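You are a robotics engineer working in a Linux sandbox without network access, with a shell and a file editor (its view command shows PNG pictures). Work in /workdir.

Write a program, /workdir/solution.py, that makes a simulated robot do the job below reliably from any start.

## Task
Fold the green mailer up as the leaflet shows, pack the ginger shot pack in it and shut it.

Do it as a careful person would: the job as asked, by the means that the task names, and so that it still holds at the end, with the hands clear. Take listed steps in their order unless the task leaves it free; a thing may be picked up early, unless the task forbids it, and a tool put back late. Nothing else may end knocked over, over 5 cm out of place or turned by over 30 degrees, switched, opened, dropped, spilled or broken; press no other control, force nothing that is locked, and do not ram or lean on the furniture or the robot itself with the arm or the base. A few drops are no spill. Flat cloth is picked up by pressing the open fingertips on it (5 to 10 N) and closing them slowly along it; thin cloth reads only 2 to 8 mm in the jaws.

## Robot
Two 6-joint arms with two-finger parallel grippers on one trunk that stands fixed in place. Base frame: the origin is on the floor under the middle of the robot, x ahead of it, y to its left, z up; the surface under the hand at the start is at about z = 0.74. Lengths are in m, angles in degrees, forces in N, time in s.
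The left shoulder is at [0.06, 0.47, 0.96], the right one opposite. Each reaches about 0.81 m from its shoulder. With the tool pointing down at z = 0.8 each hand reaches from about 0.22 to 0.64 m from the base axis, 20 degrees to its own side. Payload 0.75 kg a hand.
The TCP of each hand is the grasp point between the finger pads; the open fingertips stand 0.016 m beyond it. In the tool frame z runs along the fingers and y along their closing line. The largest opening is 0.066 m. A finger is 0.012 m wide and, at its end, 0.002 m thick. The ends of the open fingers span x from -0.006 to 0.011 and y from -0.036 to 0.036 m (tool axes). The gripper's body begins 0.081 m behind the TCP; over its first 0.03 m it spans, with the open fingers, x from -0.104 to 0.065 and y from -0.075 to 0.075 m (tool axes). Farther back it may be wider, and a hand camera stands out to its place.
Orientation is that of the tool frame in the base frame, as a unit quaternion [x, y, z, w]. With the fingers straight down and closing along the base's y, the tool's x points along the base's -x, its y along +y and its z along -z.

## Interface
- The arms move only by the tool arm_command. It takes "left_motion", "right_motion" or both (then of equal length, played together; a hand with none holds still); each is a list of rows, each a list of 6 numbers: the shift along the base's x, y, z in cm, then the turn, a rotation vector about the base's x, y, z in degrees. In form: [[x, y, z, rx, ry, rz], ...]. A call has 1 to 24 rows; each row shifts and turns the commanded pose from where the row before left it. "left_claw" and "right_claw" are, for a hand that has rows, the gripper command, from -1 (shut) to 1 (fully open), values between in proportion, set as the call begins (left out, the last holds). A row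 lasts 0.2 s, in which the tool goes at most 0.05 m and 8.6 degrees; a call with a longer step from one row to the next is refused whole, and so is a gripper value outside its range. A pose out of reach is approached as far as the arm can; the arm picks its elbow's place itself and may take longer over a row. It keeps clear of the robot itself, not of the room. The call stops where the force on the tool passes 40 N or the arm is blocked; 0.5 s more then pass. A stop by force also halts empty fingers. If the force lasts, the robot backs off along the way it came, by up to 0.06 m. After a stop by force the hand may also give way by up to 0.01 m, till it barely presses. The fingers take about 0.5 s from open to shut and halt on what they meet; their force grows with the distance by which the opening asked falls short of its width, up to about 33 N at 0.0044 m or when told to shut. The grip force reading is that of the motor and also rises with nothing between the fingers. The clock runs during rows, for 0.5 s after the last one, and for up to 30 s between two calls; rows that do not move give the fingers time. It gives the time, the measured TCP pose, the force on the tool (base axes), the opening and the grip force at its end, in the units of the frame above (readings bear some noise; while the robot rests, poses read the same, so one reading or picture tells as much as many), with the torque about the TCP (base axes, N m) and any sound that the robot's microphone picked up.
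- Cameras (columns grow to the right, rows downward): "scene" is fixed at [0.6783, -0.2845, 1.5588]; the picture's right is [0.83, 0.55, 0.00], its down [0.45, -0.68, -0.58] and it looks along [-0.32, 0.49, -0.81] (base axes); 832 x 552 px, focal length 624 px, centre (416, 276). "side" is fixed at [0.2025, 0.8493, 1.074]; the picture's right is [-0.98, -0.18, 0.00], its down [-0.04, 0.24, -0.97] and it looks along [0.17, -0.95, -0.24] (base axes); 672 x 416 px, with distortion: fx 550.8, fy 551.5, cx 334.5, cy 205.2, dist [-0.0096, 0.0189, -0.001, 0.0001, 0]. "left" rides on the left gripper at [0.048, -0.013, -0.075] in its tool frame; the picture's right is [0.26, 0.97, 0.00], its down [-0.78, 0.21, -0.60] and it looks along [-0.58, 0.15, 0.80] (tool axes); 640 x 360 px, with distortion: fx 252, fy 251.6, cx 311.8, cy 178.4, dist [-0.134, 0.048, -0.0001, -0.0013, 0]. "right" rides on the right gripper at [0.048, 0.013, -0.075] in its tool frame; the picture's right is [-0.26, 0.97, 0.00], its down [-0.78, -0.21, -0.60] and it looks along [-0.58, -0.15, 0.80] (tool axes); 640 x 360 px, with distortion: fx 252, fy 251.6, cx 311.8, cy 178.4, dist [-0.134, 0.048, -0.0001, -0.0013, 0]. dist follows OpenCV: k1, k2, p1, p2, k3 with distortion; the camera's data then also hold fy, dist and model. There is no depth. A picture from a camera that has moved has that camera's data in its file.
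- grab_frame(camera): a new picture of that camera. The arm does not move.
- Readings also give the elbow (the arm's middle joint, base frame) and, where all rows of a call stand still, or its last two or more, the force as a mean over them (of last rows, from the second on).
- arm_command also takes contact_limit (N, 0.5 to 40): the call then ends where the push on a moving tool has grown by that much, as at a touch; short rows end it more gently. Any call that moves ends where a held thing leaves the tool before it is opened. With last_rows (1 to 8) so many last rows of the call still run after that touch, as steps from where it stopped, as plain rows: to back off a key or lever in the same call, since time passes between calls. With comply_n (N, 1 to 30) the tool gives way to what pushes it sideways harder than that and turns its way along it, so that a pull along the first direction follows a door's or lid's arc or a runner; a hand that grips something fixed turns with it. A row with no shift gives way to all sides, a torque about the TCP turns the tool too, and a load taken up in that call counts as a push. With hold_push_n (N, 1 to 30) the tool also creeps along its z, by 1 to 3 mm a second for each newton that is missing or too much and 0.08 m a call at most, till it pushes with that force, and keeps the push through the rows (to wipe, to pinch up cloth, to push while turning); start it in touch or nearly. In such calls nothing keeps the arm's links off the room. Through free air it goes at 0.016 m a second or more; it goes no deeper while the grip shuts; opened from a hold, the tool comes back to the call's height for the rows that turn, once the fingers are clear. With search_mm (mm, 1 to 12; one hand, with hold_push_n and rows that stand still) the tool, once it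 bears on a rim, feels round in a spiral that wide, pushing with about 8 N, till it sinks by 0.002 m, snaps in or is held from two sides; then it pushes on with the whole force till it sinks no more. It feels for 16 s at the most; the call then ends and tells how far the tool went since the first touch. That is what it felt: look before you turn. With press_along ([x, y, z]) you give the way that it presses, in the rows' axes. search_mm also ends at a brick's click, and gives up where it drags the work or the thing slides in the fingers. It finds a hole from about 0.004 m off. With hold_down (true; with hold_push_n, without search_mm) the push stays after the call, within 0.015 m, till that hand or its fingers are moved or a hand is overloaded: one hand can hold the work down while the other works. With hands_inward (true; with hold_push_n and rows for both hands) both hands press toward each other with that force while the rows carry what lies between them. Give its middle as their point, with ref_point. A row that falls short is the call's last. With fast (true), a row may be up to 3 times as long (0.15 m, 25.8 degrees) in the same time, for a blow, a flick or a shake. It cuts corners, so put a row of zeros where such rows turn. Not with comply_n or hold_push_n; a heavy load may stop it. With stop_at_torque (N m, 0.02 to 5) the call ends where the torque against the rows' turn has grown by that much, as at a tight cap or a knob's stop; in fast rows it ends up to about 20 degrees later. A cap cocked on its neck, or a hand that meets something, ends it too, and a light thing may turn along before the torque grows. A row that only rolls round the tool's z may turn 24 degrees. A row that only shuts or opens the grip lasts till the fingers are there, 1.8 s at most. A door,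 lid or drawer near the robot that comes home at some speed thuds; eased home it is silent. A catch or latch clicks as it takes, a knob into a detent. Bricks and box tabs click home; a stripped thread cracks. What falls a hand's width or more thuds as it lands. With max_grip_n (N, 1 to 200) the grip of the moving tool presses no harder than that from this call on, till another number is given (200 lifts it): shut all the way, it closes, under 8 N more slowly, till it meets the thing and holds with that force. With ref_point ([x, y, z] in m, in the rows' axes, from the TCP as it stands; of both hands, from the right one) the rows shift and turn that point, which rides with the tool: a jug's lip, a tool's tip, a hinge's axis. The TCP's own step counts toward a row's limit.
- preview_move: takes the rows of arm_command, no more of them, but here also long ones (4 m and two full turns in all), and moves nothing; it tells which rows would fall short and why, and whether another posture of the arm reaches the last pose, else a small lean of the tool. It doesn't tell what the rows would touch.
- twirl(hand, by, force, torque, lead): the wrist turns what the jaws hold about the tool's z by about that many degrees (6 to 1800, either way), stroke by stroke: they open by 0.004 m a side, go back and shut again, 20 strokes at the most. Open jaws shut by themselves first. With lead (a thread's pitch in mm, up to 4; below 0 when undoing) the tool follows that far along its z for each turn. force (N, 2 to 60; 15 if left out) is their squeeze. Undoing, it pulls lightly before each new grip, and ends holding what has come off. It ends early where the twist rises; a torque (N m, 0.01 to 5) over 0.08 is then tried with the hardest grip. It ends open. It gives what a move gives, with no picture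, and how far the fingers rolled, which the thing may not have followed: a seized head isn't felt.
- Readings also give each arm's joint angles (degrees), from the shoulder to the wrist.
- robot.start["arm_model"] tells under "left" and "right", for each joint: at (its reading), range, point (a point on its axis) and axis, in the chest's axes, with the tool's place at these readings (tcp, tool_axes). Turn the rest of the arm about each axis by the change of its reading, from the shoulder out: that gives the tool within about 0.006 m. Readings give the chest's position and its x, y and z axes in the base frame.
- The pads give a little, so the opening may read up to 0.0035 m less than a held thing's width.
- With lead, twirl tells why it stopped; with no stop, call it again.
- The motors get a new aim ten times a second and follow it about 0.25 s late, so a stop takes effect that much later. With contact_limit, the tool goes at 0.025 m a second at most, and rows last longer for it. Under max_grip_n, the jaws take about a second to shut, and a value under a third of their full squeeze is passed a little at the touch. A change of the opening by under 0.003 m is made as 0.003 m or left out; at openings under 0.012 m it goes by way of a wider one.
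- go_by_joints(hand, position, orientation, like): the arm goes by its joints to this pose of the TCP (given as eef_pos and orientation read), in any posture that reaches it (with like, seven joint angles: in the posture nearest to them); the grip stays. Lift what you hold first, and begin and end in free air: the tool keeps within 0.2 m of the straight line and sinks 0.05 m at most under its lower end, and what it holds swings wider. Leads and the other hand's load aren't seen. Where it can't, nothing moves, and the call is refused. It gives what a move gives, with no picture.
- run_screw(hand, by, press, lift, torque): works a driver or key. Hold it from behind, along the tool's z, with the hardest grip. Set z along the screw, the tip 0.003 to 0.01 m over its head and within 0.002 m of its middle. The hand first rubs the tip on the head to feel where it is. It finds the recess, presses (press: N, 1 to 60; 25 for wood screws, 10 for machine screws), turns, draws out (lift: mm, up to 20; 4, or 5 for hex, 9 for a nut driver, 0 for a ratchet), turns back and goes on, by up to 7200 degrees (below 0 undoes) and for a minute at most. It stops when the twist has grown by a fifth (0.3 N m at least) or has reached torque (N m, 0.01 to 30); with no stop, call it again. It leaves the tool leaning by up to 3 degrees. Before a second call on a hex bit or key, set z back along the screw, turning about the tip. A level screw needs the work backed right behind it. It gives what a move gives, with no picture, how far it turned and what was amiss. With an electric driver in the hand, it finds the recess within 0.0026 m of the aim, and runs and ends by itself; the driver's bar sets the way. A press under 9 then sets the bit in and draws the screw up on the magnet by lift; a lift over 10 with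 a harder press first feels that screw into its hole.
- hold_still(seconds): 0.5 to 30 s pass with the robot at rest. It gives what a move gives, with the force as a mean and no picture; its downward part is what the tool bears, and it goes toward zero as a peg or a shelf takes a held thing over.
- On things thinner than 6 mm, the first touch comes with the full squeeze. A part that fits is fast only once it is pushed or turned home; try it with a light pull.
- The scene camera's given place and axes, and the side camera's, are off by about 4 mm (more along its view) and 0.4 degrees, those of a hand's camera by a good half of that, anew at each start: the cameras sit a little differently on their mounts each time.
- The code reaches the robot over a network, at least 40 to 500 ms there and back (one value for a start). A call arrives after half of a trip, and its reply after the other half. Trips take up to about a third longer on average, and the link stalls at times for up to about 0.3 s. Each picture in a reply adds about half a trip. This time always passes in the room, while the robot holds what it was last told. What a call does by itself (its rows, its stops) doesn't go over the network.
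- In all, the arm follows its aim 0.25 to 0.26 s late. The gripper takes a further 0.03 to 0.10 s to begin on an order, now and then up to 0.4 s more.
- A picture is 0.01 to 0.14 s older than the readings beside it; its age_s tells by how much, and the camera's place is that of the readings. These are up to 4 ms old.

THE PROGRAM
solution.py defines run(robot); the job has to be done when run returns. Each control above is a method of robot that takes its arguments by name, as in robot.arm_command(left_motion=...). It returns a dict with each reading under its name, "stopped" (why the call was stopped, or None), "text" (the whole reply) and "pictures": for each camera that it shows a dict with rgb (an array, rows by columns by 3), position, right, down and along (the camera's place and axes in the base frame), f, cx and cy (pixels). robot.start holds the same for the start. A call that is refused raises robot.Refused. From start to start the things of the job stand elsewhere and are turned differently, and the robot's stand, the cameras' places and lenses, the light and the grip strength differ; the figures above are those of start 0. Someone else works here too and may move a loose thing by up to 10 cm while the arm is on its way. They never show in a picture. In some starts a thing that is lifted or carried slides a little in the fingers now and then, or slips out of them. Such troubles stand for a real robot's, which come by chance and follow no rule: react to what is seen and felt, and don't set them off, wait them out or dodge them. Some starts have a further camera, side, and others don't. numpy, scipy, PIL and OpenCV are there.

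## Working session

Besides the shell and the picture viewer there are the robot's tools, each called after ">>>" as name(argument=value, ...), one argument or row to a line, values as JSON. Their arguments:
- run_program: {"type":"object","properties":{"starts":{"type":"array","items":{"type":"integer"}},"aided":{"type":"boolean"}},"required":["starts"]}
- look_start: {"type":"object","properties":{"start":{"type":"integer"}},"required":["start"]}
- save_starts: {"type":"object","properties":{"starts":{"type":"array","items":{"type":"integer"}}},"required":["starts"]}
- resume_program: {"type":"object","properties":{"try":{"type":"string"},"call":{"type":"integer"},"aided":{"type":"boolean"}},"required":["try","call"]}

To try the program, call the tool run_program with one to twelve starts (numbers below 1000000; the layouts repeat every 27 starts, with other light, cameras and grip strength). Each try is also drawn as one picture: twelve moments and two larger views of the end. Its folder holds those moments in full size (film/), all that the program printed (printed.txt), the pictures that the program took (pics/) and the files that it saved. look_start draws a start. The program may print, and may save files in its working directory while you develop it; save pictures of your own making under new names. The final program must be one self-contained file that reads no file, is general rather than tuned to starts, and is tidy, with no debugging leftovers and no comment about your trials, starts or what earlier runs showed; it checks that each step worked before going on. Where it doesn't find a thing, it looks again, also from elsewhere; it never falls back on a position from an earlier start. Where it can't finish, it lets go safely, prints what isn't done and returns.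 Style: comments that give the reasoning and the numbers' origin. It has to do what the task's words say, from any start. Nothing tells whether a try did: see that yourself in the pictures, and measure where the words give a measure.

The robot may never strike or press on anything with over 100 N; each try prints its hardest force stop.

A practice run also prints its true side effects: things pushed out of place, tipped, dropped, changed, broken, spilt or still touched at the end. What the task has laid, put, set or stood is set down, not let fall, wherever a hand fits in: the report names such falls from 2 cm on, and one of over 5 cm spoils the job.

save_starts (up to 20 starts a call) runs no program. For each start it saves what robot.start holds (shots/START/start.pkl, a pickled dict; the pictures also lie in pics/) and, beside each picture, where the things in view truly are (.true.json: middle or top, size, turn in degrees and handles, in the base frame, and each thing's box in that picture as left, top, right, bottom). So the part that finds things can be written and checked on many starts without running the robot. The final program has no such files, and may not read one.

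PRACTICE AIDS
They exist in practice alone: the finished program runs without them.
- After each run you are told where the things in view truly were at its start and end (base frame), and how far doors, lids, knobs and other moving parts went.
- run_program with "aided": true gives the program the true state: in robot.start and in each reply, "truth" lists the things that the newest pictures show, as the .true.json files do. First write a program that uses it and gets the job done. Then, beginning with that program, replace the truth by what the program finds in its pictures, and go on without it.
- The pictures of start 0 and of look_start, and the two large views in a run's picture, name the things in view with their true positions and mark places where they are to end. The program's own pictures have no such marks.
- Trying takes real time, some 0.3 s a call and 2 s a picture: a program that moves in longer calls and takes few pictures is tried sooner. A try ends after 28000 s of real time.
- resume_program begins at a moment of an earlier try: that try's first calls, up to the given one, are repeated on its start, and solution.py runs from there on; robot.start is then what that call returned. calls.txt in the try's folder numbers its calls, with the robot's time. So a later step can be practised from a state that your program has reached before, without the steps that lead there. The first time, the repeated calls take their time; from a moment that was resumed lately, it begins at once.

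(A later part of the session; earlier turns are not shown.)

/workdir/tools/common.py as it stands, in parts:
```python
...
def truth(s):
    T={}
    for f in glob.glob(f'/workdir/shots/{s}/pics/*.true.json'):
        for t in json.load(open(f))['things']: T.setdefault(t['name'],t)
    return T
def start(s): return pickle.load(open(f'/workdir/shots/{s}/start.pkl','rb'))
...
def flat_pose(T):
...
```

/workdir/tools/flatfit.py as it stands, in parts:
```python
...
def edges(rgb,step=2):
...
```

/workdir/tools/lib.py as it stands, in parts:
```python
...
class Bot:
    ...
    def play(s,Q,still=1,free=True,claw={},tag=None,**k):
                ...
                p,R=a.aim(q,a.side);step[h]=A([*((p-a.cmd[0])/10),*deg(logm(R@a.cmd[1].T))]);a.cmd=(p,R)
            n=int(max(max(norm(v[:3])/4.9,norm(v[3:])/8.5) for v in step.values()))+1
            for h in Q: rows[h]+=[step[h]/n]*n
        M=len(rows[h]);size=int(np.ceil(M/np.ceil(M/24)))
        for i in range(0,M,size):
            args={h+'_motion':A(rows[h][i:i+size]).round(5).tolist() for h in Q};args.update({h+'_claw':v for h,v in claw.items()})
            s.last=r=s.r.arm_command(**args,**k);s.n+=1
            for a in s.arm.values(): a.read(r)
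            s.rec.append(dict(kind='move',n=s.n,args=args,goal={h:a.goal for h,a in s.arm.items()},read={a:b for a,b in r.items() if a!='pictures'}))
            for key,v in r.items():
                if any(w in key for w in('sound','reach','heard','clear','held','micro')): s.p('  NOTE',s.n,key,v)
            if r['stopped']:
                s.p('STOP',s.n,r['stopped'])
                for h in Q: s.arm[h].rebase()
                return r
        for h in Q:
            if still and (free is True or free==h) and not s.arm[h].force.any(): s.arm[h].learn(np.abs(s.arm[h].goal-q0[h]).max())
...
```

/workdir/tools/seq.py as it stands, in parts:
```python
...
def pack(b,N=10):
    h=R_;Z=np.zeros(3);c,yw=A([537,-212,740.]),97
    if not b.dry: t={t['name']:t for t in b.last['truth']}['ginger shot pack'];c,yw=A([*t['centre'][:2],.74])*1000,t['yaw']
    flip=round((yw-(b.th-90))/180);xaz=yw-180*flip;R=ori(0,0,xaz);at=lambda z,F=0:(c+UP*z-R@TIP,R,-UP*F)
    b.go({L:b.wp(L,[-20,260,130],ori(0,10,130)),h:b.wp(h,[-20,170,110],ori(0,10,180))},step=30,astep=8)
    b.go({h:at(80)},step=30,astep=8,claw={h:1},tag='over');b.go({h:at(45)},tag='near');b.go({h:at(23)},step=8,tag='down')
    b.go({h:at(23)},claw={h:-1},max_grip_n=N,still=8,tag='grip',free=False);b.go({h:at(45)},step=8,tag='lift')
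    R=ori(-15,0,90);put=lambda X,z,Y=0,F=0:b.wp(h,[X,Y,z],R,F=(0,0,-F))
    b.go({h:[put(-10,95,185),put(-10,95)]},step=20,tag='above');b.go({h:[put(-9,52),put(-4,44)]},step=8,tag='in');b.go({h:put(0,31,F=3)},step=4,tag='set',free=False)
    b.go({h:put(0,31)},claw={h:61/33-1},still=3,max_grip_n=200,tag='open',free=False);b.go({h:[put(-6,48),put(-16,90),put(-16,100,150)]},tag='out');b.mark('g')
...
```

View /workdir/view/a.png

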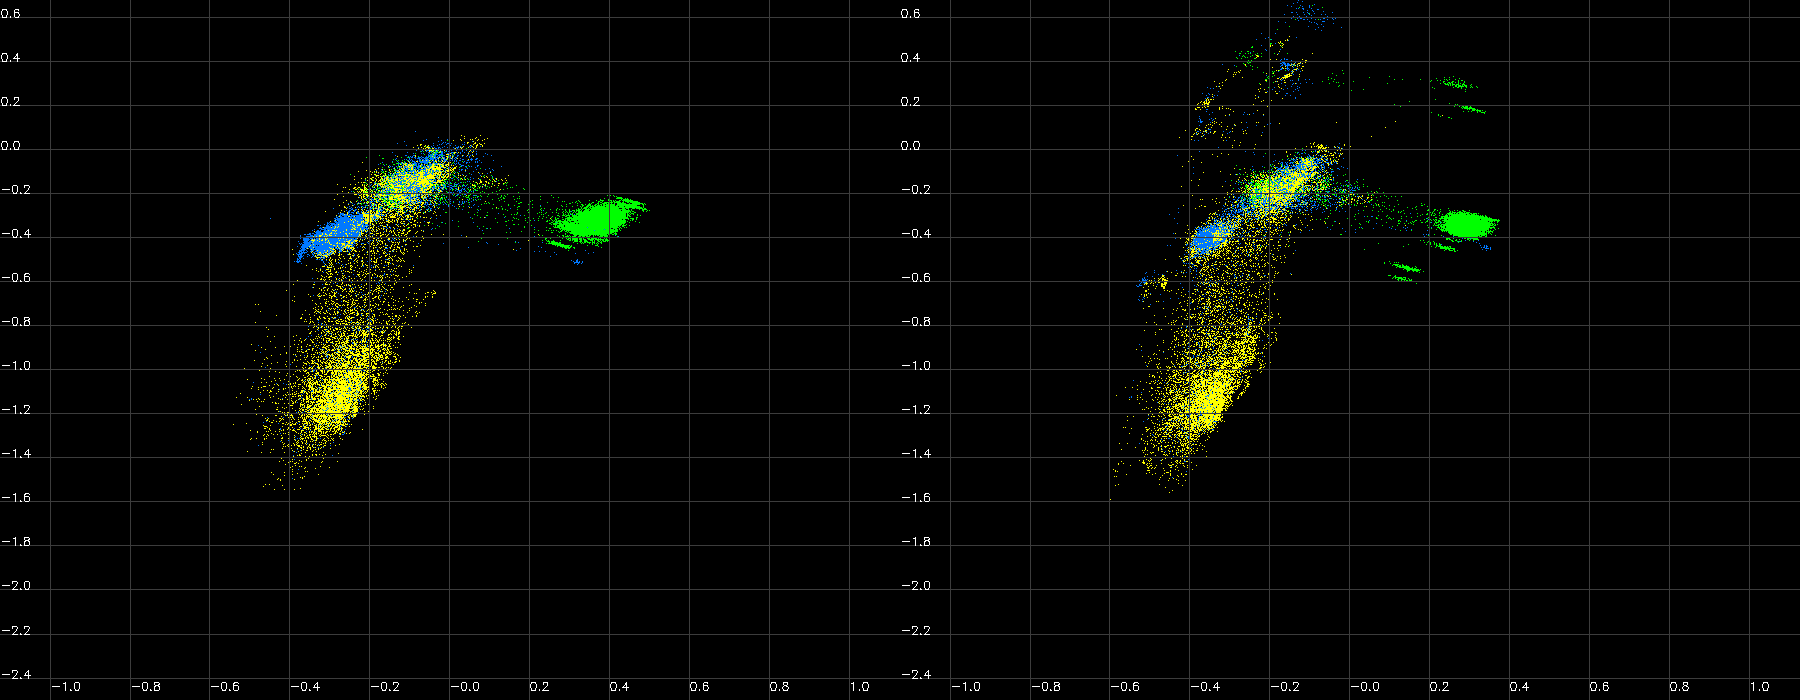

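```bash
mkdir -p /workdir/src && cd /workdir/src && cat > p1_geometry.py <<'E'
"""Fold a roll-end mailer from its flat blank, put the ginger shot pack in it and shut it.

Lengths are in mm, angles in degrees (joint angles in radians), forces in N.

The mailer is modelled as 17 stiff panels on creases, and that model is fitted to the outline
of the green card in the pictures. The flat blank first serves as a calibration target, since
the fingertips lie up to 2 cm from where the motors read them. Then one hand holds the card
down while the other folds it, in the leaflet's order. Every fold is looked at afterwards and
is made again if it did not take.

Folds are written in the mailer's frame: X towards the lid, Y to its left, z up from the table.
They are written for the left hand and mirrored for the right, so Y points to the hand's side.
"""
from collections import namedtuple

import cv2
import numpy as np
from numpy.linalg import norm
from scipy.ndimage import map_coordinates
from scipy.optimize import least_squares
from scipy.spatial import cKDTree

LEFT, RIGHT = "left", "right"
SIDE = {LEFT: 1, RIGHT: -1}
OTHER = {LEFT: RIGHT, RIGHT: LEFT}
TABLE = 740.0
UP = np.array([0.0, 0.0, 1.0])
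DOWN = np.diag([-1.0, 1.0, -1.0])
rad, deg = np.radians, np.degrees


class Trouble(Exception):
    """A step cannot be finished as planned."""


class OutOfReach(Trouble):
    """No posture of the arm reaches a pose."""


# ---------------------------------------------------------------- rotations

def vec(*values):
    return np.array(values, float)


def expm(rotation_vector):
    return cv2.Rodrigues(np.asarray(rotation_vector, float))[0]


def logm(R):
    v = vec(R[2, 1] - R[1, 2], R[0, 2] - R[2, 0], R[1, 0] - R[0, 1]) / 2
    cosine = (np.trace(R) - 1) / 2
    if cosine < -0.99:
        return cv2.Rodrigues(R)[0][:, 0]
    return v * np.arctan2(norm(v), cosine) / max(norm(v), 1e-12)


def from_quaternion(q):
    v = np.asarray(q[:3], float)
    return expm(v / max(norm(v), 1e-12) * 2 * np.arctan2(norm(v), q[3]))


def nearest_rotation(M):
    u, _, v = np.linalg.svd(M)
    return u @ v


def yaw(angle):
    return expm(UP * rad(angle))


def heading(angle):
    return vec(np.cos(rad(angle)), np.sin(rad(angle)), 0)


def wrap(angle, period=360):
    return (angle + period / 2) % period - period / 2


def tool(lean_x, lean_y, x_heading):
    """Fingers down, the wrist leaning towards +X and +Y, the tool's x along the heading."""
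    return expm(rad([-lean_y, lean_x, 0])) @ yaw(x_heading - 180) @ DOWN


def lookup(key, table):
    """Interpolate the other columns of a table by its first."""
    columns = np.array(table, float).T
    return [np.interp(key, columns[0], column) for column in columns[1:]]


# ---------------------------------------------------------------- the mailer

Panel = namedtuple("Panel", "parent pivot axis outline")
CARD = 2.9          # thickness; the creases lie in the middle of it
WALL_X = 52.5       # the creases of the front and back walls
PACK_SIZE = vec(125, 54, 36)


def blank_panels():
    """The blank as measured in close pictures. The base's 'crease' is its turn on the table."""
    def symmetric(half):
        return half + [(x, -y) for x, y in half[::-1]]

    panels = {
        "base": Panel(None, (0, 0), UP, symmetric([(52.5, 88.2), (-52.5, 88.2)])),
        "front": Panel("base", (-52.5, 0), vec(0, 1, 0), symmetric(
            [(-52.5, 85), (-100.3, 85), (-100.3, 10.5), (-92.8, 7.5), (-89.8, 0.5)])),
        "back": Panel("base", (52.5, 0), vec(0, -1, 0), symmetric([(100.6, 85), (52.5, 85)])),
        "lid": Panel("back", (100.6, 0), vec(0, -1, 0), symmetric([(202.3, 77.2), (100.6, 77.2)])),
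        "tuck": Panel("lid", (202.3, 0), vec(0, -1, 0), symmetric(
            [(244.2, 52), (242.7, 60), (238.3, 66.5), (232, 70.8), (224, 72.4), (202.3, 72.4)])),
    }
    ear = [(98, 85), (96, 108.5), (81.7, 132.6), (59, 132.6), (56, 129), (56, 85)]
    for hand, side in SIDE.items():
        for name, parent, crease, outline in (
                ("back ear", "back", 85, ear),
                ("front ear", "front", 85, [(-x, y) for x, y in ear[::-1]]),
                ("outer", "base", 88.2, [(53.5, 88.2), (53.5, 136.2), (-53.5, 136.2), (-53.5, 88.2)]),
                ("top", hand + " outer", 136.2, [(50.3, 136.2), (49.8, 143.1), (-49.8, 143.1), (-50.3, 136.2)]),
                ("inner", hand + " top", 143.1, [(49.8, 143.1), (46.3, 187.7), (-46.3, 187.7), (-49.8, 143.1)]),
                ("wing", "lid", 77.2, [(194.7, 77.2), (180.9, 115.4), (146, 115.4), (125.4, 104),
                                       (112.7, 94.6), (105.2, 84.5), (102, 77.2)])):
            outline = [(x, y * side) for x, y in outline[::side]]
            panels[f"{hand} {name}"] = Panel(parent, (0, crease * side), vec(side, 0, 0), outline)
    return panels


def rim(outline, spacing):
    """Points along an anticlockwise outline, corners included, and its direction at each."""
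    corners = np.c_[outline, np.full(len(outline), CARD / 2)]
    points, directions = [], []
    for a, b in zip(corners, np.roll(corners, -1, 0)):
        count = int(norm(b - a) / spacing) + 1
        points += list(np.linspace(a, b, count, endpoint=False))
        directions += [(b - a) / norm(b - a)] * count
    return np.array(points), np.array(directions)


def ancestors(name):
    return [name] + ancestors(PANELS[name].parent) if name else []


PANELS = blank_panels()
INDEX = {name: i for i, name in enumerate(PANELS)}
PIVOTS = np.array([(*panel.pivot, CARD / 2) for panel in PANELS.values()])
AXES = np.array([panel.axis for panel in PANELS.values()])
MOVED_BY = np.array([[crease in ancestors(name) for crease in PANELS] for name in PANELS])
RIMS = [rim(panel.outline, 3) for panel in PANELS.values()]
OWNER = np.concatenate([[i] * len(points) for i, (points, _) in enumerate(RIMS)])


class Mailer:
    """The mailer's place and folds: state holds x, y and one angle for each panel."""

    def __init__(self, state=None):
        self.state = np.zeros(2 + len(PANELS)) if state is None else np.array(state, float)

    def __getitem__(self, name):
        return self.state[2 + INDEX[name]]

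    def __setitem__(self, name, angle):
        self.state[2 + INDEX[name]] = angle

    @property
    def pose(self):
        return self.state[:3].copy()

    @property
    def centre(self):
        return vec(*self.state[:2], TABLE)

    @property
    def axes(self):
        return yaw(self["base"])

    def at(self, pose):
        return Mailer([*pose, *self.state[3:]])

    def frames(self):
        R, t = np.empty((len(PANELS), 3, 3)), np.empty((len(PANELS), 3))
        for i, panel in enumerate(PANELS.values()):
            j = INDEX.get(panel.parent)
            R0, t0 = (np.eye(3), self.centre) if j is None else (R[j], t[j])
            turn = expm(panel.axis * rad(self.state[2 + i]))
            R[i], t[i] = R0 @ turn, t0 + R0 @ (PIVOTS[i] - turn @ PIVOTS[i])
        return R, t

    def faces(self, eye):
        """For each panel, the rim of the face that is turned to the eye."""
        return [points @ R.T + t + R[:, 2] * np.sign(R[:, 2] @ (eye - t)) * CARD / 2
                for (points, _), R, t in zip(RIMS, *self.frames())]

    def points(self):
        """Points spread over all panels."""
        return np.vstack([face.mean(0) + (face[::4] - face.mean(0)) * scale
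                          for face in self.faces(self.centre + UP * 500) for scale in (0.95, 0.55)])


E
cat > p2_arm.py <<'E'
# ---------------------------------------------------------------- the arms

# The gripper in tool axes: the middle of the shut fingertips' end, and how fast a finger
# thickens behind it (24 degrees).
TIP = vec(3, 0, 16)
TAPER = 0.44
FULL = 66


def tip_corners(opening=0, finger=0):
    """The corners of the fingertips' ends: of both fingers, or of the one on the +y or -y side."""
    half = opening / 2
    ys = (finger * half, finger * (half + 2.5)) if finger else (-half - 2.5, half + 2.5)
    return np.array([[x, y, 16] for x in (-1.5, 7.5) for y in ys])


def leading(R, direction, corners):
    """The corner, or the middle of the corners, that leads in a direction."""
    ahead = corners @ R.T @ direction
    return corners[ahead > ahead.max() - 0.3].mean(0)


class Arm:
    """An arm's kinematics, where its hand truly is, and what to command to get it there.

    Two errors are kept apart. The hand is not where the motors read it: calibration holds
    offsets of the joints, of the camera on its mount and of the arm's base. And the readings
    trail the command by sag and friction: a Kalman filter learns that from every free move.
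    """

    JOINTS = [0, 1, 3, 4, 5, 6]                       # the third of the seven readings is fixed
    STIFFNESS = vec(160, 290, 290, 90, 140, 40) * 1e3   # N mm per radian, measured by pressing
    GEAR_LOSS = vec(0.2, 0.65, 0.25, 0.2, 0.2, 0.2)     # friction as a share of a joint's load
    MASSES = vec(0, 0.8, 0.35, 0.4, 0.15, 0.65)
    BASE_PIVOT = vec(350, 0, 800)
    # How large calibration's parts may be: joints, mount (shift, turn), base (shift, turn).
    SPREAD = np.repeat([0.05, 0.05, 3, 0.005, 10, 0.02], 3)

    def __init__(self, start, hand):
        model = start["arm_model"][hand]
        chest, axes = np.array(start["chest position"]), np.array(start["chest axes"]).T
        self.hand = hand
        self.q0 = rad(np.array(model["at"])[self.JOINTS])
        self.limits = rad(np.array(model["range"])[self.JOINTS])
        self.points = (np.array(model["point"])[self.JOINTS] @ axes.T + chest) * 1000
        self.axes = np.array(model["axis"])[self.JOINTS] @ axes.T
        self.axes /= norm(self.axes, axis=1)[:, None]
        self.p0 = (axes @ model["tcp"] + chest) * 1000
        self.R0 = nearest_rotation(axes @ np.array(model["tool_axes"]).T)
        self.calibration = np.zeros(18)
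        # Filter state: where the robot's commanded pose lies from our running sum of the rows (6),
        # and for each joint its sag per N m, its friction band and a slowly drifting rest.
        self.x = np.r_[np.zeros(6), rad([0, .2, .1, .9, .6, .6]), rad([.12, .27, .2, .12, .2, .2]), np.zeros(6)]
        self.P = np.diag(np.r_[np.zeros(6), rad([.001, .05, .15, .5, .5, .5]),
                               rad([.03, .15, .1, .05, .08, .08]), rad([.05] * 6)] ** 2)
        self.read(start)
        self.restart()

    def chain(self, q):
        """The TCP's position and axes, and a point on each joint's axis with that axis."""
        R, t = np.eye(3), np.zeros(3)
        points, axes = np.empty((6, 3)), np.empty((6, 3))
        for i in range(6):
            points[i], axes[i] = R @ self.points[i] + t, R @ self.axes[i]
            R = R @ expm(self.axes[i] * (q[i] - self.q0[i]))
            t = points[i] - R @ self.points[i]
        return R @ self.p0 + t, R @ self.R0, points, axes

    def fk(self, q):
        return self.chain(q)[:2]

    def jacobian(self, q):
        p, R, points, axes = self.chain(q)
        return p, R, np.vstack([np.cross(axes, p - points).T, axes.T])

    def true(self, q, calibration=None):
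        c = self.calibration if calibration is None else calibration
        p, R = self.fk(q + c[:6])
        base = expm(c[15:])
        return base @ (p - self.BASE_PIVOT) + self.BASE_PIVOT + c[12:15], base @ R

    def camera(self, q, position, axes, calibration=None):
        """Where the hand's camera truly is, from where the robot gives it."""
        c = self.calibration if calibration is None else calibration
        (p0, R0), (p, R) = self.fk(q), self.true(q, c)
        return p + R @ (R0.T @ (position - p0) + c[6:9]), R @ expm(c[9:12]) @ R0.T @ axes

    def solve(self, p, R, seed):
        """The readings, near the seed, at which the hand truly has this pose."""
        c = self.calibration
        base = expm(c[15:])
        p, R = base.T @ (p - c[12:15] - self.BASE_PIVOT) + self.BASE_PIVOT, base.T @ R
        q, weight = seed + c[:6], np.repeat([1, 300], 3)
        for _ in range(30):
            p1, R1, J = self.jacobian(q)
            error, J = np.r_[p - p1, logm(R @ R1.T)] * weight, J * weight[:, None]
            if np.abs(error).max() < 0.01:
                break
            step = np.linalg.solve(J.T @ J + 10 * np.eye(6), J.T @ error)
            q = q + step * min(1, 0.4 / np.abs(step).max())
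        if np.abs(error).max() > 1:
            raise OutOfReach(f"the {self.hand} arm does not reach {p.round()}")
        return q - c[:6]

    def check(self, q):
        if (q < self.limits[:, 0] + 0.04).any() or (q > self.limits[:, 1] - 0.04).any():
            raise OutOfReach(f"the {self.hand} arm would run into a joint's stop")
        return q

    def posture(self, p, R):
        """The usual posture for a pose, whatever the arm's is now; the roll is put into its range."""
        ahead = self.points[0] + (self.p0 - self.points[0]) * vec(1, 1, 0)
        turn = np.arctan2(*(p - self.points[0])[1::-1]) - np.arctan2(*(ahead - self.points[0])[1::-1])
        q = self.q0 + np.r_[turn * self.axes[0, 2], np.zeros(5)]
        R0 = self.true(q)[1]
        lean = np.cross(R0[:, 2], R[:, 2])
        lean *= np.arctan2(norm(lean), R0[:, 2] @ R[:, 2]) / max(norm(lean), 1e-9)
        q = self.solve(p, expm(lean) @ R0, q)
        q[5] += logm(R @ self.true(q)[1].T) @ self.chain(q)[3][5]
        q = self.solve(p, R, q)
        q[5] = wrap(q[5], 2 * np.pi)
        return self.check(q)

    def read(self, reply):
        """Joint readings come in tenths of a degree, so the TCP's finer reading is merged in."""
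        q = rad(np.array(reply[self.hand + "_joint angles"])[self.JOINTS])
        p, R, J = self.jacobian(q)
        weight = np.repeat([10, 1000], 3)
        error = np.r_[np.array(reply[self.hand + "_eef_pos"]) * 1000 - p,
                      logm(from_quaternion(reply[self.hand + "_orientation"]) @ R.T)] * weight
        J = J * weight[:, None]
        self.q = q + np.linalg.solve(J.T @ J + np.eye(6) * 1500 ** 2, J.T @ error)
        self.opening = reply[self.hand + "_width"] * 1000

    def gravity(self, q):
        """The weight's torque on each joint in N m, from rough masses."""
        p, R, points, axes = self.chain(q)
        centres = np.array([points[0], *(points[1:5] + points[2:]) / 2, p + R @ vec(-10, 0, -110)])
        moment = (np.cumsum((self.MASSES[:, None] * centres)[::-1], 0)[::-1]
                  - np.cumsum(self.MASSES[::-1])[::-1, None] * points)
        return -0.0098 * (moment[:, 1] * axes[:, 0] - moment[:, 0] * axes[:, 1])

    def band(self, q, push=0):
        """How far each joint stays behind its command by friction."""
        return self.x[12:18] + self.GEAR_LOSS * np.abs(self.gravity(q) * 1000 / self.STIFFNESS - push)

    def restart(self):
        """Take the readings as the goal: at the start, and after the robot has stopped a call."""
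        self.goal, self.force, self.command = self.q.copy(), np.zeros(3), self.fk(self.q)
        self.sense = np.zeros(6)
        _, R, J = self.jacobian(self.q)
        J[3:] = R.T @ J[3:]
        self.x[:6] = -J @ (self.x[6:12] * self.gravity(self.q) + self.x[18:])
        self.P[:6] = self.P[:, :6] = 0
        self.P[:6, :6] = J @ np.diag(self.band(self.q) ** 2) @ J.T + np.diag(np.repeat([3, 0.01], 3) ** 2)

    def row(self, q, force):
        """The row that takes the arm on to q, where it is to push with this force.

        The joints are springs, so a force is asked for by aiming beyond the pose.
        """
        self.sense = np.clip(self.sense + (q - self.goal) / rad(0.12), -1, 1)
        self.goal, self.force = q, force
        push = self.jacobian(q)[2][:3].T @ force / self.STIFFNESS
        p, R = self.fk(q - self.x[6:12] * self.gravity(q) - self.x[18:] + self.sense * self.band(q, push) + push)
        (p0, R0), self.command = self.command, (p - self.x[:3], R @ expm(-self.x[3:6]))
        return np.r_[(self.command[0] - p0) / 10, deg(logm(self.command[1] @ R0.T))]

    def learn(self, travel):
        """Update the filter with where a move through free air has ended."""
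        _, R, J = self.jacobian(self.goal)
        J[3:] = R.T @ J[3:]
        H = np.hstack([np.linalg.inv(J), np.diag(self.gravity(self.goal)), -np.diag(self.sense), np.eye(6)])
        self.P[18:, 18:] += np.eye(6) * (rad(0.03) ** 2 + min(travel, 0.6) * rad(0.25) ** 2)
        noise = np.diag((rad(0.05) + self.band(self.goal) * (2.06 - 2 * np.abs(self.sense))) ** 2)
        gain = self.P @ H.T @ np.linalg.inv(H @ self.P @ H.T + noise)
        self.x = self.x + gain @ (self.q - self.goal)
        self.P = self.P - gain @ H @ self.P


E
cat > p3_vision.py <<'E'
# ---------------------------------------------------------------- vision

class View:
    """A picture without distortion, its pixels sorted by colour, and where it was taken from."""

    BORDER = 50     # room for the corners, which move outwards as the distortion goes

    def __init__(self, name, picture, q=None):
        self.name, self.q, self.f = name, q, picture["f"]
        self.given = (np.array(picture["position"]) * 1000,
                      nearest_rotation(np.column_stack([picture[k] for k in ("right", "down", "along")])))
        self.position, self.axes = self.given
        self.slack = np.ones(6)
        # The robot's pixel coordinates begin at a pixel's corner, OpenCV's at its middle.
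        centre = vec(picture["cx"], picture["cy"]) - 0.5
        self.centre = centre + self.BORDER
        before = np.array([[self.f, 0, centre[0]], [0, picture.get("fy", self.f), centre[1]], [0, 0, 1]])
        after = np.array([[self.f, 0, self.centre[0]], [0, self.f, self.centre[1]], [0, 0, 1]])
        self.size = np.array(picture["rgb"].shape[1::-1]) + 2 * self.BORDER
        maps = cv2.initUndistortRectifyMap(before, np.array(picture.get("dist", np.zeros(5)), float), None,
                                           after, tuple(self.size.tolist()), cv2.CV_32FC1)
        rgb = cv2.remap(cv2.GaussianBlur(picture["rgb"].astype(np.float32), (0, 0), 0.8), *maps, cv2.INTER_LINEAR)
        self.sort_colours(rgb)

    def sort_colours(self, rgb):
        """Colours are told by log(G/R) and log(B/G), counted from the wood's to cancel the cast.

        There the card lies at (0.65, 0.05), the pack's yellow at (0, -0.75) and all greys at
        (0.2, 0.25). Dark grey is the robot, which may hide anything and so counts for nothing.
        """
        logs = np.log(rgb + 6)
        a, b, light = logs[..., 1] - logs[..., 0] + 0.28, logs[..., 2] - logs[..., 1] + 0.39, rgb[..., 1]
        for radius in (0.15, 0.1):
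            wood = (np.hypot(a, b) < radius) & (light > 35)
            if wood.sum() > 3000:
                a, b = a - np.median(a[wood]), b - np.median(b[wood])
        wood_light = np.median(light[wood]) if wood.sum() > 3000 else 110
        green = (a > 0.4) & (light > 14)
        self.wood = (np.abs(a) < 0.13) & (np.abs(b) < 0.16) & (light > 22)
        self.yellow = (b < -0.35) & (a < 0.3) & (light > 25)
        white = ~green & (b > 0.12) & (light > wood_light * 1.1)
        self.card = green.astype(np.int8) - (self.wood | white)
        self.pack = 2 * self.yellow.astype(np.int8) + white - 2 * (self.wood | green).astype(np.int8)
        self.find_edges(a, rgb[..., 1] - rgb[..., 0])

    def find_edges(self, chroma, excess):
        """Where card meets wood or white, to a fraction of a pixel, with the outward normals."""
        contours = cv2.findContours((chroma > 0.36).astype(np.uint8), cv2.RETR_LIST, cv2.CHAIN_APPROX_NONE)[0]
        pixels = np.vstack([c[::2, 0] for c in contours if len(c) > 25] + [np.zeros((1, 2), int)])
        smooth = cv2.GaussianBlur(chroma, (0, 0), 1.5)
        normals = -np.stack(np.gradient(smooth)[::-1], -1)[pixels[:, 1], pixels[:, 0]]
        normals /= norm(normals, axis=1)[:, None] + 1e-9
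        across = (pixels[:, None] + normals[:, None] * np.arange(-4, 4.1, 0.5)[:, None]).transpose(2, 0, 1)[::-1]
        kind = map_coordinates(self.card, across, order=0)
        good = (kind[:, :3] > 0).all(1) & (kind[:, -3:] < 0).all(1)
        # G - R mixes linearly in a blurred edge, so its mean across the edge tells where that is.
        profile = map_coordinates(excess, across, order=1)
        inside, outside = profile[:, :3].mean(1, keepdims=True), profile[:, -3:].mean(1, keepdims=True)
        share = np.clip((profile - outside) / np.maximum(inside - outside, 1), 0, 1)
        self.edges = (pixels + normals * (share.sum(1, keepdims=True) / 2 - 4.25))[good]
        self.normals = normals[good]

    def project(self, points):
        local = (points - self.position) @ self.axes
        return self.centre + self.f * local[..., :2] / np.maximum(local[..., 2:], 1), local[..., 2]

    def sample(self, image, points):
        """The image's value at each point; zero outside the picture."""
        pixels, depth = self.project(points)
        pixels = np.clip(np.round(pixels), 0, self.size - 1).astype(int)
        return image[pixels[..., 1], pixels[..., 0]] * (depth > 5)

    def cover(self, faces):
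        """The pixels that these faces cover."""
        mask = np.zeros(self.size[::-1], np.uint8)
        for face in faces:
            pixels, depth = self.project(face)
            if (depth > 10).sum() > 2:
                cv2.fillPoly(mask, [np.round(pixels[depth > 10] * 16).astype(np.int32)], 1, shift=4)
        return mask

    def votes(self, mailer):
        """How many pixels under the model speak for it, and how many against."""
        under = self.card[self.cover(mailer.faces(self.position)) > 0]
        return vec(np.count_nonzero(under > 0), np.count_nonzero(under < 0))

    def match(self, mailer, reach):
        """Pair the picture's edges with the model's outline.

        Gives each pair's distance in pixels, the pixels per mm there, and how the distance changes
        with the mailer's state and with a shift and turn of the camera.
        """
        R, t = mailer.frames()
        faces = mailer.faces(self.position)
        points = np.vstack(faces)
        along = np.vstack([directions @ Ri.T for (_, directions), Ri in zip(RIMS, R)])
        points += along * 0.7
        pixels, depth = self.project(points)
        tangents = self.project(points + along)[0] - pixels
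        facing = np.sign(np.einsum("ij,ij->i", R[:, :, 2], self.position - t))[OWNER]
        normals = tangents[:, ::-1] * [-1, 1] * (facing / (norm(tangents, axis=1) + 1e-9))[:, None]
        beyond = np.round(pixels + 2.5 * normals).astype(int)
        outline = np.flatnonzero((depth > 15) & (beyond >= 0).all(1) & (beyond < self.size).all(1))
        outline = outline[self.cover(faces)[beyond[outline, 1], beyond[outline, 0]] == 0]
        if len(outline) == 0 or len(self.edges) == 0:
            return np.zeros(0), np.ones(0), np.zeros((0, len(mailer.state))), np.zeros((0, 6))
        # A difference in direction counts as a distance, so that corners pair with the right side.
        weight = 5 + 2 * reach * self.f / np.median(depth[outline])
        tree = cKDTree(np.c_[pixels[outline], normals[outline] * weight])
        nearest = outline[tree.query(np.c_[self.edges, self.normals * weight])[1]]
        scale, offset = self.f / depth[nearest], pixels[nearest] - self.edges
        good = ((norm(offset, axis=1) < (3 * reach + 2) * scale + 2)
                & (np.einsum("ij,ij->i", normals[nearest], self.normals) > 0.8))
        i, scale = nearest[good], scale[good]
        slant = -np.einsum("ij,ij->i", normals[i], pixels[i] - self.centre) / self.f
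        gradient = np.c_[normals[i], slant] * scale[:, None] @ self.axes.T
        axes, pivots = np.einsum("ijk,ik->ij", R, AXES), np.einsum("ijk,ik->ij", R, PIVOTS) + t
        by_angle = np.cross(points[i], gradient) @ axes.T - gradient @ np.cross(axes, pivots).T
        return (np.einsum("ij,ij->i", normals[i], offset[good]), scale,
                np.c_[gradient[:, :2], rad(by_angle) * MOVED_BY[OWNER[i]]],
                -np.c_[gradient, np.cross(points[i] - self.position, gradient)])


def fit(views, guess, spread, start=None, reaches=(6, 4, 2.5, 1.5, 1, 0.7, 0.5, 0.5)):
    """Fit the mailer, and each camera within its slack, to the edges: robust Gauss-Newton.

    Gives the mailer and the covariance of its state and of the cameras' corrections.
    """
    n = len(guess.state)
    placed = [(view.position, view.axes) for view in views]
    prior = np.concatenate([spread] + [view.slack for view in views]) ** -2.0
    x = np.zeros(len(prior))
    if start is not None:
        x[:n] = start.state - guess.state
    for reach in reaches:
        H, g = np.diag(prior), prior * x
        for k, view in enumerate(views):
            error, scale, by_state, by_camera = view.match(Mailer(guess.state + x[:n]), reach)
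            # Neighbouring edge points share their errors, so each counts as a fifth of a measurement.
            weight = 0.2 / ((reach * scale) ** 2 + 0.4 ** 2 + error ** 2)
            J, columns = np.c_[by_state, by_camera], np.r_[:n, n + 6 * k:n + 6 * k + 6]
            H[np.ix_(columns, columns)] += J.T @ (J * weight[:, None])
            g[columns] += J.T @ (weight * error)
        x -= np.linalg.solve(H, g)
        for view, (position, axes), change in zip(views, placed, x[n:].reshape(-1, 6)):
            view.position, view.axes = position + change[:3], expm(change[3:]) @ axes
    return Mailer(guess.state + x[:n]), np.linalg.inv(H)


def search(score, middle, extent, step, rounds=4):
    """The (x, y, turn) with the best score: a grid, then finer grids round its best point."""
    best, extent, step = np.array(middle, float), np.array(extent, float), np.array(step, float)
    for _ in range(rounds):
        xs, ys, turns = (c + s * np.arange(-int(e / s), int(e / s) + 1) for c, e, s in zip(best, extent, step))
        shifts = np.array([(x, y, 0) for x in xs for y in ys])
        scores = np.array([score(shifts, turn) for turn in turns])
        i, j = np.unravel_index(scores.argmax(), scores.shape)
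        best, extent, step = vec(*shifts[j, :2], turns[i]), step * 1.01, step / 2
    return best


def find_mailer(views, mailer, extent):
    """Slide the mailer, folded as it is, to where it covers most card and least wood."""
    points = mailer.at((0, 0, 0)).points()[::3]

    def score(shifts, turn):
        placed = shifts[:, None] + points @ yaw(turn).T
        return sum(view.sample(view.card, placed).sum(1) for view in views)

    return mailer.at(search(score, mailer.pose, extent, (16, 16, 10)))


def pack_points(spacing):
    x, y, z = (np.linspace(-1, 1, int(size / spacing) + 2) * size / 2 for size in PACK_SIZE)
    return np.array([(a, b, c) for a in x for b in y for c in z]) + UP * (TABLE + PACK_SIZE[2] / 2)


def pack_cover(view, pose, lift=0):
    pixels, depth = view.project(pack_points(200) @ yaw(pose[2]).T + vec(*pose[:2], lift))
    mask = np.zeros(view.size[::-1], np.uint8)
    if depth.min() > 10:
        cv2.fillConvexPoly(mask, cv2.convexHull(np.round(pixels * 16).astype(np.int32)), 1, shift=4)
    return mask > 0


def find_pack(views, middle, extent):
    """The pack's (x, y, heading), or None: a coarse search, then its outline is moved to fit."""
    points = pack_points(20)

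    def score(shifts, turn):
        placed = shifts[:, None] + points @ yaw(turn).T
        return sum((2 * view.sample(view.yellow, placed).astype(int) - view.sample(view.wood, placed)).sum(1)
                   for view in views)

    def overlap(pose):
        return sum(view.pack[pack_cover(view, pose)].sum() for view in views)

    pose = search(score, (*middle, 0), (*extent, 90), (16, 16, 15), rounds=2)
    for step in (6, 6, 3, 3, 1.5, 0.7):
        for move in np.diag([step] * 3):
            move[:2] = yaw(pose[2])[:2, :2] @ move[:2]
            pose = max((pose, pose + move, pose - move), key=overlap)
    # Seen whole, over half of the pack is yellow and next to nothing in its outline is wood.
    for view in views:
        mask = pack_cover(view, pose)
        if mask.sum() > 300 and view.yellow[mask].mean() > 0.35 and view.wood[mask].mean() < 0.2:
            return pose
    return None


E
cat p1_geometry.py p2_arm.py p3_vision.py > ../tools/main.py; cd ..; cat > /tmp/t1.py <<'E'
import sys,time;sys.path.insert(0,'tools')
from main import *
import common
np.set_printoptions(precision=1,suppress=True,linewidth=200)
for s in range(29):
    st=common.start(s);T=common.truth(s);c,th=common.flat_pose(T);tr=vec(*c*1000,deg(th));t0=time.time()
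    V=[View(k,st['pictures'][k]) for k in('scene',)];t1=time.time()
    m=find_mailer(V,Mailer().at((380,50,0)),(200,330,180));t2=time.time()
    V[0].slack=np.repeat([.01,1e-5],3)
    m2,C=fit(V,m,np.r_[20,20,10,[.01]*16]);t3=time.time()
    p=find_pack(V,(470,-100),(270,380));pt=T['ginger shot pack'];t4=time.time()
    print(s,m.pose-tr,m2.pose-tr,np.sqrt(np.diag(C)[:3])*10,V[0].votes(m2),len(V[0].edges),None if p is None else np.r_[p[:2]-np.array(pt['centre'][:2])*1000,wrap(p[2]-pt['yaw'],180)],np.diff([t0,t1,t2,t3,t4]))
E
python3 /tmp/t1.py
```

```text
0 [ 5.   1.7 -0.4] [ 5.5  1.6 -0.2] [1.9 2.9 0.8] [29348.    15.] 638 [5.  3.  0.2] [0.1 0.6 0.  0.2]
1 [-2.7 -3.9 -0.3] [-1.9 -5.1 -0.1] [1.4 2.1 0.6] [36402.    36.] 871 [-1.3 -3.1 -1.2] [0.  0.6 0.  0.2]
2 [ 92.1 -10.1 120.6] [ 97.7  -9.6 123.6] [15.6  9.7  7. ] [8525. 2570.] 668 [ 3.7  4.7 -1. ] [0.  0.6 0.  0.2]
3 [-1.   2.4  0.5] [0.6 3.6 0.1] [1.9 2.3 0.8] [30855.   114.] 750 [-4.   0.  -1.5] [0.  0.5 0.  0.2]
4 [-6.4  3.4  0.2] [-5.   3.1 -0.2] [1.7 2.3 0.6] [39959.    83.] 736 [-6.9  2.3 -1.5] [0.  0.6 0.  0.2]
5 [-1.2 10.6 -0. ] [ 0.2 10.   0. ] [1.9 2.1 0.8] [35940.   210.] 818 [0. 9. 4.] [0.  0.6 0.  0.2]
6 [-8.6  1.  -0.6] [-7.7 -0.4 -0.1] [1.5 2.3 0.6] [45173.    91.] 948 [-6.8 -9.8  0.5] [0.  0.6 0.  0.2]
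7 [  84.4    0.2 -123.8] [  96.1   -6.8 -128.1] [6.2 6.2 3. ] [28109.  2760.] 651 [-4.9  6.5 -0.2] [0.  0.6 0.  0.2]
8 [-1.3  6.4 -0.3] [ 1.1  7.8 -0. ] [6.8 6.6 2.9] [8691.  333.] 504 [1.9 7.5 1. ] [0.  0.7 0.  0.2]
9 [-1.9  9.8  0.1] [-2.3  9.5  0.4] [2.7 2.9 1. ] [17897.    23.] 557 None [0.  0.6 0.  0.2]
10 [-10.3   1.3  -0.3] [-10.    1.3  -0.1] [2.  2.8 0.8] [22005.    16.] 758 [-8.3 -6.1 -0.7] [0.  0.5 0.  0.2]
11 [-5.3 13.2  0.4] [-7.  13.   0.1] [2.3 2.5 0.9] [24734.   196.] 801 [-5.5 18.1  3. ] [0.  0.5 0.  0.2]
12 [ 3.6 -6.8  0.2] [ 1.7 -3.4 -0.2] [2.3 2.5 0.8] [34781.    27.] 761 [  4.  -21.    5.8] [0.  0.6 0.  0.2]
13 [-3.3  0.1 -0. ] [-3.2 -0.1 -0.1] [1.6 2.8 0.7] [34324.    10.] 909 [-2.  -4.  -0.8] [0.  0.6 0.  0.2]
14 [ 3.8 -5.3 -0.3] [ 3.1 -4.9  0. ] [2.1 2.9 0.8] [32544.     4.] 822 [ 12.  -19.   -5.5] [0.  0.7 0.  0.2]
15 [ -2.  -15.5  -0.5] [ -2.7 -14.9  -0.3] [1.5 1.7 0.6] [42453.    66.] 852 [ -2.5 -12.3  -0.5] [0.  0.7 0.  0.2]
16 [ -2.3 -10.4  -0.2] [ -3.9 -11.7   0. ] [1.6 2.4 0.7] [39406.   508.] 751 [-3.2 -7.5  0.5] [0.  0.7 0.  0.2]
17 [-3.4  9.9  0.1] [-2.8 10.  -0.2] [1.5 1.8 0.6] [49795.   267.] 976 None [0.  0.7 0.  0.2]
18 [-0.1  6.5  0.3] [2.1 5.7 0.5] [2.2 2.2 0.8] [33382.   276.] 771 [2.5 8.6 4. ] [0.  0.7 0.  0.2]
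19 [ 79.9 -25.6 124.6] [ 92.7 -21.9 127.1] [9.1 7.  3.7] [16734.  2078.] 679 [-2.2  1.  -1.2] [0.  0.6 0.  0.2]
20 [ 6.1 11.9 -1. ] [ 5.2 12.  -0.7] [3.  5.  1.2] [33945.    19.] 732 [ 8.   6.  -0.3] [0.  0.6 0.  0.2]
21 [-0.9 -1.7 -0.2] [-0.3 -1.5 -0.2] [1.6 1.9 0.6] [46985.    32.] 946 [ 1.3 -4.4  0.2] [0.  0.7 0.  0.2]
22 [ 4.  -0.6 -0.4] [ 2.9 -1.7 -0.1] [1.9 2.2 0.7] [33814.    28.] 784 None [0.  0.6 0.  0.2]
23 [-4.8  3.4  0.1] [-4.6  5.1  0.1] [1.9 2.5 0.8] [24191.    36.] 713 [-0.5  1.4  5. ] [0.  0.7 0.  0.2]
24 [ 9.   0.8 -0.5] [ 7.4 -1.   0. ] [2.2 3.  0.9] [35282.    10.] 793 [7.5 0.5 0.5] [0.  0.6 0.  0.2]
25 [-0.2 -2.4 -0.3] [ 0.3 -3.  -0.2] [1.5 2.2 0.6] [41871.    37.] 860 [  6.3 -20.3   0. ] [0.  0.7 0.  0.2]
26 [-2.1 -2.2  0.2] [-2.4 -2.7 -0.1] [1.4 2.2 0.6] [35343.    18.] 858 [-3.  -5.  -0.2] [0.  0.6 0.  0.2]
27 [-3.  -4.3 -0.4] [-3.7 -4.  -0.1] [1.9 2.5 0.8] [44444.    10.] 908 [ -3.7 -13.1   2.5] [0.  0.6 0.  0.2]
28 [ 3.3 -7.9 -0.2] [ 3.3 -7.8 -0.4] [1.4 2.  0.6] [36832.   155.] 912 [ 2.  -6.  -0.5] [0.  0.7 0.  0.2]
```

```bash
cd /workdir; cat > tools/vis.py <<'E'
import cv2,numpy as np
import main as M
def classes(v):
    im=np.zeros((*v.card.shape,3),np.uint8);im[v.card<0]=255;im[v.wood]=(60,90,130);im[v.card>0]=(0,160,0);im[v.yellow]=(0,220,220);return im
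def undist(v,pic):
    c=v.centre-v.BORDER;K=np.array([[v.f,0,c[0]],[0,pic.get('fy',v.f),c[1]],[0,0,1]]);K2=np.array([[v.f,0,v.centre[0]],[0,v.f,v.centre[1]],[0,0,1]])
    m=cv2.initUndistortRectifyMap(K,np.array(pic.get('dist',np.zeros(5)),float),None,K2,tuple(v.size.tolist()),cv2.CV_32FC1)
    return np.clip(255*(cv2.remap(pic['rgb'],*m,cv2.INTER_LINEAR)[...,::-1]/255.)**.75,0,255).astype(np.uint8).copy()
def overlay(im,v,m,col=(255,255,0),edges=True):
    for f in m.faces(v.position):
        p,d=v.project(f)
        for a,b,ok in zip(p,np.roll(p,-1,0),np.minimum(d,np.roll(d,-1))>15):
            if ok: cv2.line(im,tuple((a*8).astype(int).tolist()),tuple((b*8).astype(int).tolist()),col,1,cv2.LINE_AA,3)
    if edges:
        for e in v.edges.round().astype(int): cv2.circle(im,tuple(e.tolist()),0,(0,0,255),-1)
    return im
def packline(im,v,pose,col=(255,0,255)):
    cs=cv2.findContours(M.pack_cover(v,pose).astype(np.uint8),cv2.RETR_LIST,cv2.CHAIN_APPROX_NONE)[0];cv2.drawContours(im,cs,-1,col,1);return im
def crop(im,v,P,w,h,pxmm):
    (u,t),z=v.project(P);k=z/v.f*pxmm;return cv2.warpAffine(im,np.array([[k,0,w/2-u*k],[0,k,h/2-t*k]]),(w,h),flags=cv2.INTER_LINEAR).copy()
def sheet(T,cols,path='/workdir/view/a.png'):
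    h=max(t.shape[0] for t in T);w=max(t.shape[1] for t in T);T=[cv2.copyMakeBorder(t,0,h-t.shape[0],0,w-t.shape[1],0) for t in T]
    while len(T)%cols:T.append(T[0]*0)
    cv2.imwrite(path,np.vstack([np.hstack(T[i:i+cols]) for i in range(0,len(T),cols)]))
def label(im,s): cv2.putText(im,str(s),(3,14),0,.5,(0,255,255));return im
E
cat > /tmp/t2.py <<'E'
import sys,time;sys.path.insert(0,'tools')
from main import *
import common,vis
T=[]
for s in (12,14,25,6,17,18):
  st=common.start(s);pt=common.truth(s)['ginger shot pack']
  for k in('scene','right'):
    v=View(k,st['pictures'][k]);p=find_pack([v],(470,-100),(270,380));P=np.array(pt['centre'])*1000
    for im in(vis.undist(v,st['pictures'][k]),vis.classes(v)):
        if p is not None: vis.packline(im,v,p)
        T.append(vis.label(vis.crop(im,v,P,200,170,1),s))
vis.sheet(T,8)
E
python3 /tmp/t2.py
```

```text
(no output)
```

View /workdir/view/a.png

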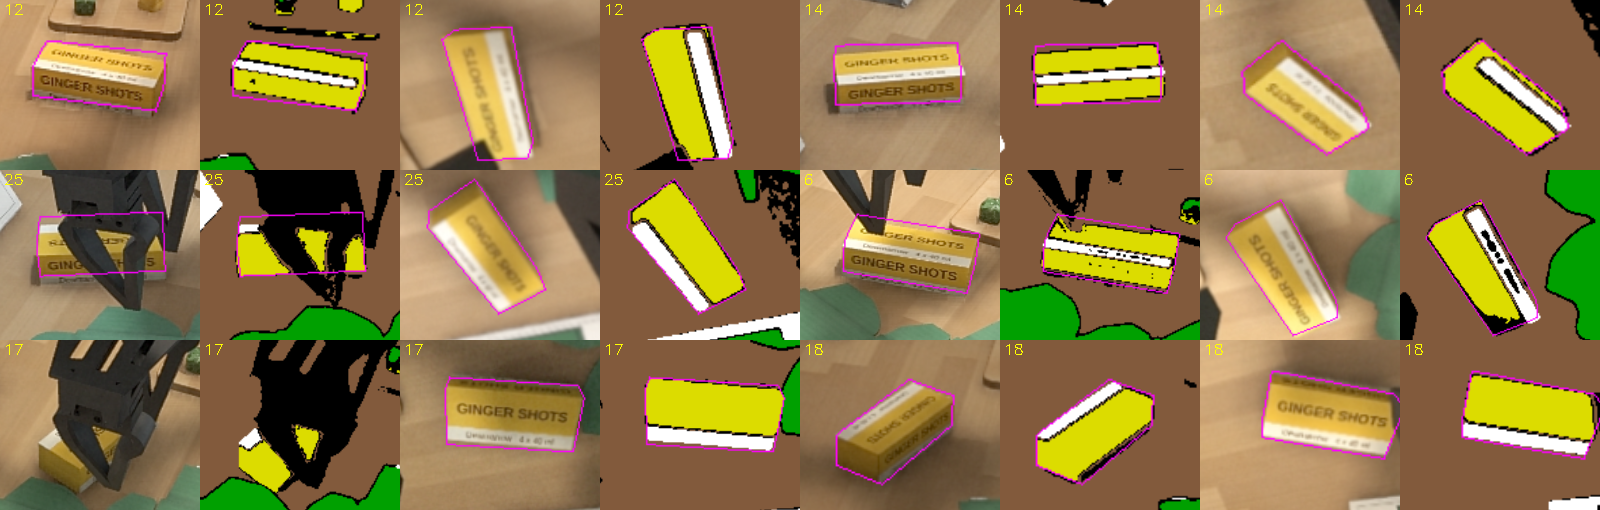

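```bash
cd /workdir/src && python3 - <<'E'
s=open('p3_vision.py').read()
s=s.replace('''def pack_points(spacing):
    x, y, z = (np.linspace(-1, 1, int(size / spacing) + 2) * size / 2 for size in PACK_SIZE)
    return np.array([(a, b, c) for a in x for b in y for c in z]) + UP * (TABLE + PACK_SIZE[2] / 2)
''','''def pack_points(spacing):
    """Points of the pack, without the pale strip low on its long sides, which looks like wood."""
    xs, ys = (np.linspace(-1, 1, int(size / spacing) + 2) * size / 2 for size in PACK_SIZE[:2])
    return np.array([p for x in xs for y in ys for p in ((x, y, PACK_SIZE[2]), (x, y, 11), (x, y / 2, 0))]) + UP * TABLE
''')
s=s.replace('self.yellow = (b < -0.35)','self.yellow = (b < -0.28)')
s=s.replace('''    return mailer.at(search(score, mailer.pose, extent, (16, 16, 10)))
''','''    return mailer.at(search(score, mailer.pose, extent, (16, 16, 10)))


def doubt(views, mailer):
    """The share of the pixels under the model that speak against it; 1 if hardly any is card."""
    card, other = sum(view.votes(mailer) for view in views)
    return other / (card + other) if card > 2000 else 1.0
''')
s+='''class Calibration:
    """Finds the errors of the arms and of the scene camera from pictures of the flat blank.

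    Each picture tells where its camera is relative to the blank. The blank's place is unknown
    too, once for each place where it has lain.
    """

    SCENE_SPREAD = np.repeat([5, 0.008], 3)
    SLOP = np.repeat([0.5, 0.003], 3)       # what the arms' error model leaves unexplained

    def __init__(self, arms):
        self.arms, self.scene = arms, np.zeros(6)
        self.blanks, self.samples = [], []

    def pack_up(self):
        return np.concatenate([self.arms[LEFT].calibration, self.arms[RIGHT].calibration, self.scene, *self.blanks])

    def camera(self, view, x=None):
        x = self.pack_up() if x is None else x
        if view.name == "scene":
            return view.given[0] + x[36:39], expm(x[39:42]) @ view.given[1]
        return self.arms[view.name].camera(view.q, *view.given, x[:18] if view.name == LEFT else x[18:36])

    def add(self, view):
        """Measure a picture against the blank's newest place; tells whether it was of use."""
        view.position, view.axes = self.camera(view)
        view.slack = np.repeat([20, 0.1], 3) if view.name != "scene" else self.SCENE_SPREAD * 2
        blank = find_mailer([view], Mailer().at(self.blanks[-1]), (50, 50, 11))
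        fixed = np.full(len(blank.state), 1e-3)
        _, covariance = fit([view], blank, fixed, reaches=(15, 10, 7, 5, 3, 2, 1, 0.7, 0.5, 0.5))
        if doubt([view], blank) > 0.04 or len(view.match(blank, 0.5)[0]) < 120:
            return False
        into = np.kron(np.eye(2), blank.axes.T)
        covariance = into @ covariance[-6:, -6:] @ into.T + np.diag(self.SLOP ** 2) * (view.name != "scene")
        self.samples.append((view, len(self.blanks) - 1, blank.axes.T @ (view.position - blank.centre),
                             blank.axes.T @ view.axes, np.linalg.inv(np.linalg.cholesky(covariance))))
        return True

    def misfits(self, x):
        rows = []
        for view, k, position, axes, whiten in self.samples:
            blank = Mailer().at(x[42 + 3 * k:45 + 3 * k])
            p, R = self.camera(view, x)
            rows.append(whiten @ np.r_[blank.axes.T @ (p - blank.centre) - position, logm(blank.axes.T @ R @ axes.T)])
        return np.array(rows)

    def solve(self):
        """Gives each picture's misfit in standard deviations."""
        spread = np.r_[Arm.SPREAD, Arm.SPREAD, self.SCENE_SPREAD]
        x = least_squares(lambda x: np.r_[self.misfits(x).ravel(), x[:42] / spread], self.pack_up(),
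                          x_scale=np.r_[spread, [5, 5, 1] * len(self.blanks)], loss="soft_l1", f_scale=2,
                          ftol=1e-4, max_nfev=20).x
        self.arms[LEFT].calibration, self.arms[RIGHT].calibration, self.scene = x[:18], x[18:36], x[36:42]
        self.blanks = list(x[42:].reshape(-1, 3))
        return np.sqrt((self.misfits(x) ** 2).mean(1))


'''
open('p3_vision.py','w').write(s)
E
cat p1_geometry.py p2_arm.py p3_vision.py > ../tools/main.py; cd ..; cat > /tmp/t3.py <<'E'
import sys,time,pickle;sys.path.insert(0,'tools')
from main import *
import main,common
np.set_printoptions(precision=1,suppress=True,linewidth=200)
for s in(26,16):
    st=common.start(s);c,th=common.flat_pose(common.truth(s));tr=vec(*c*1000,deg(th))
    rec=[r for r in pickle.load(open(f'runs/005_start{s}/rec.pkl','rb')) if r['kind']=='pic' and r['cam']!='side']
    arms={h:Arm(st,h) for h in SIDE};cal=Calibration(arms);v=View('scene',st['pictures']['scene'])
    cal.blanks.append(find_mailer([v],Mailer().at((380,50,0)),(200,330,50)).pose);print(cal.add(v));t0=time.time();ok=[]
    for r in rec:
        if r['cam']=='scene': q=None
        else: arms[r['cam']].read(r['read']);q=arms[r['cam']].q
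        ok.append(int(cal.add(View(r['cam'],r['pic'],q))))
    t1=time.time();print(''.join(map(str,ok)));print(cal.solve(),t1-t0,time.time()-t1,cal.blanks[0]-tr)
    for h,a in arms.items(): c=a.calibration;print(h,deg(c[:6]),c[6:9],deg(c[9:12]),c[12:15],deg(c[15:]))
    print(cal.scene[:3],deg(cal.scene[3:]))
E
python3 /tmp/t3.py
```

```text
True
111111111111111111111111111111111111111111111
[0.2 0.3 0.5 0.7 0.6 1.1 0.6 0.9 0.2 1.1 0.6 0.7 0.5 0.8 1.  1.4 0.5 3.6 0.5 0.4 1.  0.6 0.8 0.8 0.3 0.7 0.4 0.5 0.4 0.5 0.3 0.7 0.5 0.5 1.  0.7 0.6 0.5 0.6 0.8 0.5 0.3 0.9 0.6 0.7 0.5] 2.8266406059265137 5.221849679946899 [1.4 3.9 0. ]
left [-1.1  0.1 -0.4  4.3 -1.6 -1.2] [-1.  -2.8 -0.5] [-0.2  0.2  0. ] [-5.1  7.6  2.5] [-0.5 -0.3  0.2]
right [ 0.8  0.1 -0.4 -2.1  0.1 -1.1] [ 0.6 -0.1 -0. ] [-0.3 -0.1 -0. ] [ 0.2  3.6 -2.1] [-0.4 -0.2 -0.1]
[ 1.2 -2.8  5.8] [ 0.6 -0.1  0.1]
True
111111111111111111111111110111111011101111111
[ 0.1  0.1  0.6  0.7  1.5  0.8  0.8  0.5  0.6  1.   1.   0.7  0.7  1.4  0.6  0.6  0.7  0.5  0.8 34.4  0.7  0.6  0.7  0.8  0.8  0.7  0.7  0.7  0.9  0.7  0.3  1.   0.6  0.7  0.4  0.3  0.4  0.6  0.8
  0.4  0.6  0.6  0.9] 2.634303331375122 6.260337591171265 [-2.  -3.6  0.3]
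left [-0.8  0.2 -0.2  0.9  3.5 -1.2] [-4.4  2.2  4.7] [-0.1  0.   0. ] [ 5.  -4.8  1.1] [-0.2 -0.2 -0.1]
right [ 2.  -0.4  0.2 -5.6 -1.5  0.3] [ 2.4 -3.3 -1.8] [0.  0.1 0. ] [-4.9 -2.3 -5.7] [-0.4 -0.3 -0.1]
[-0.   1.8  2.7] [ 0.1 -0.2  0. ]
```

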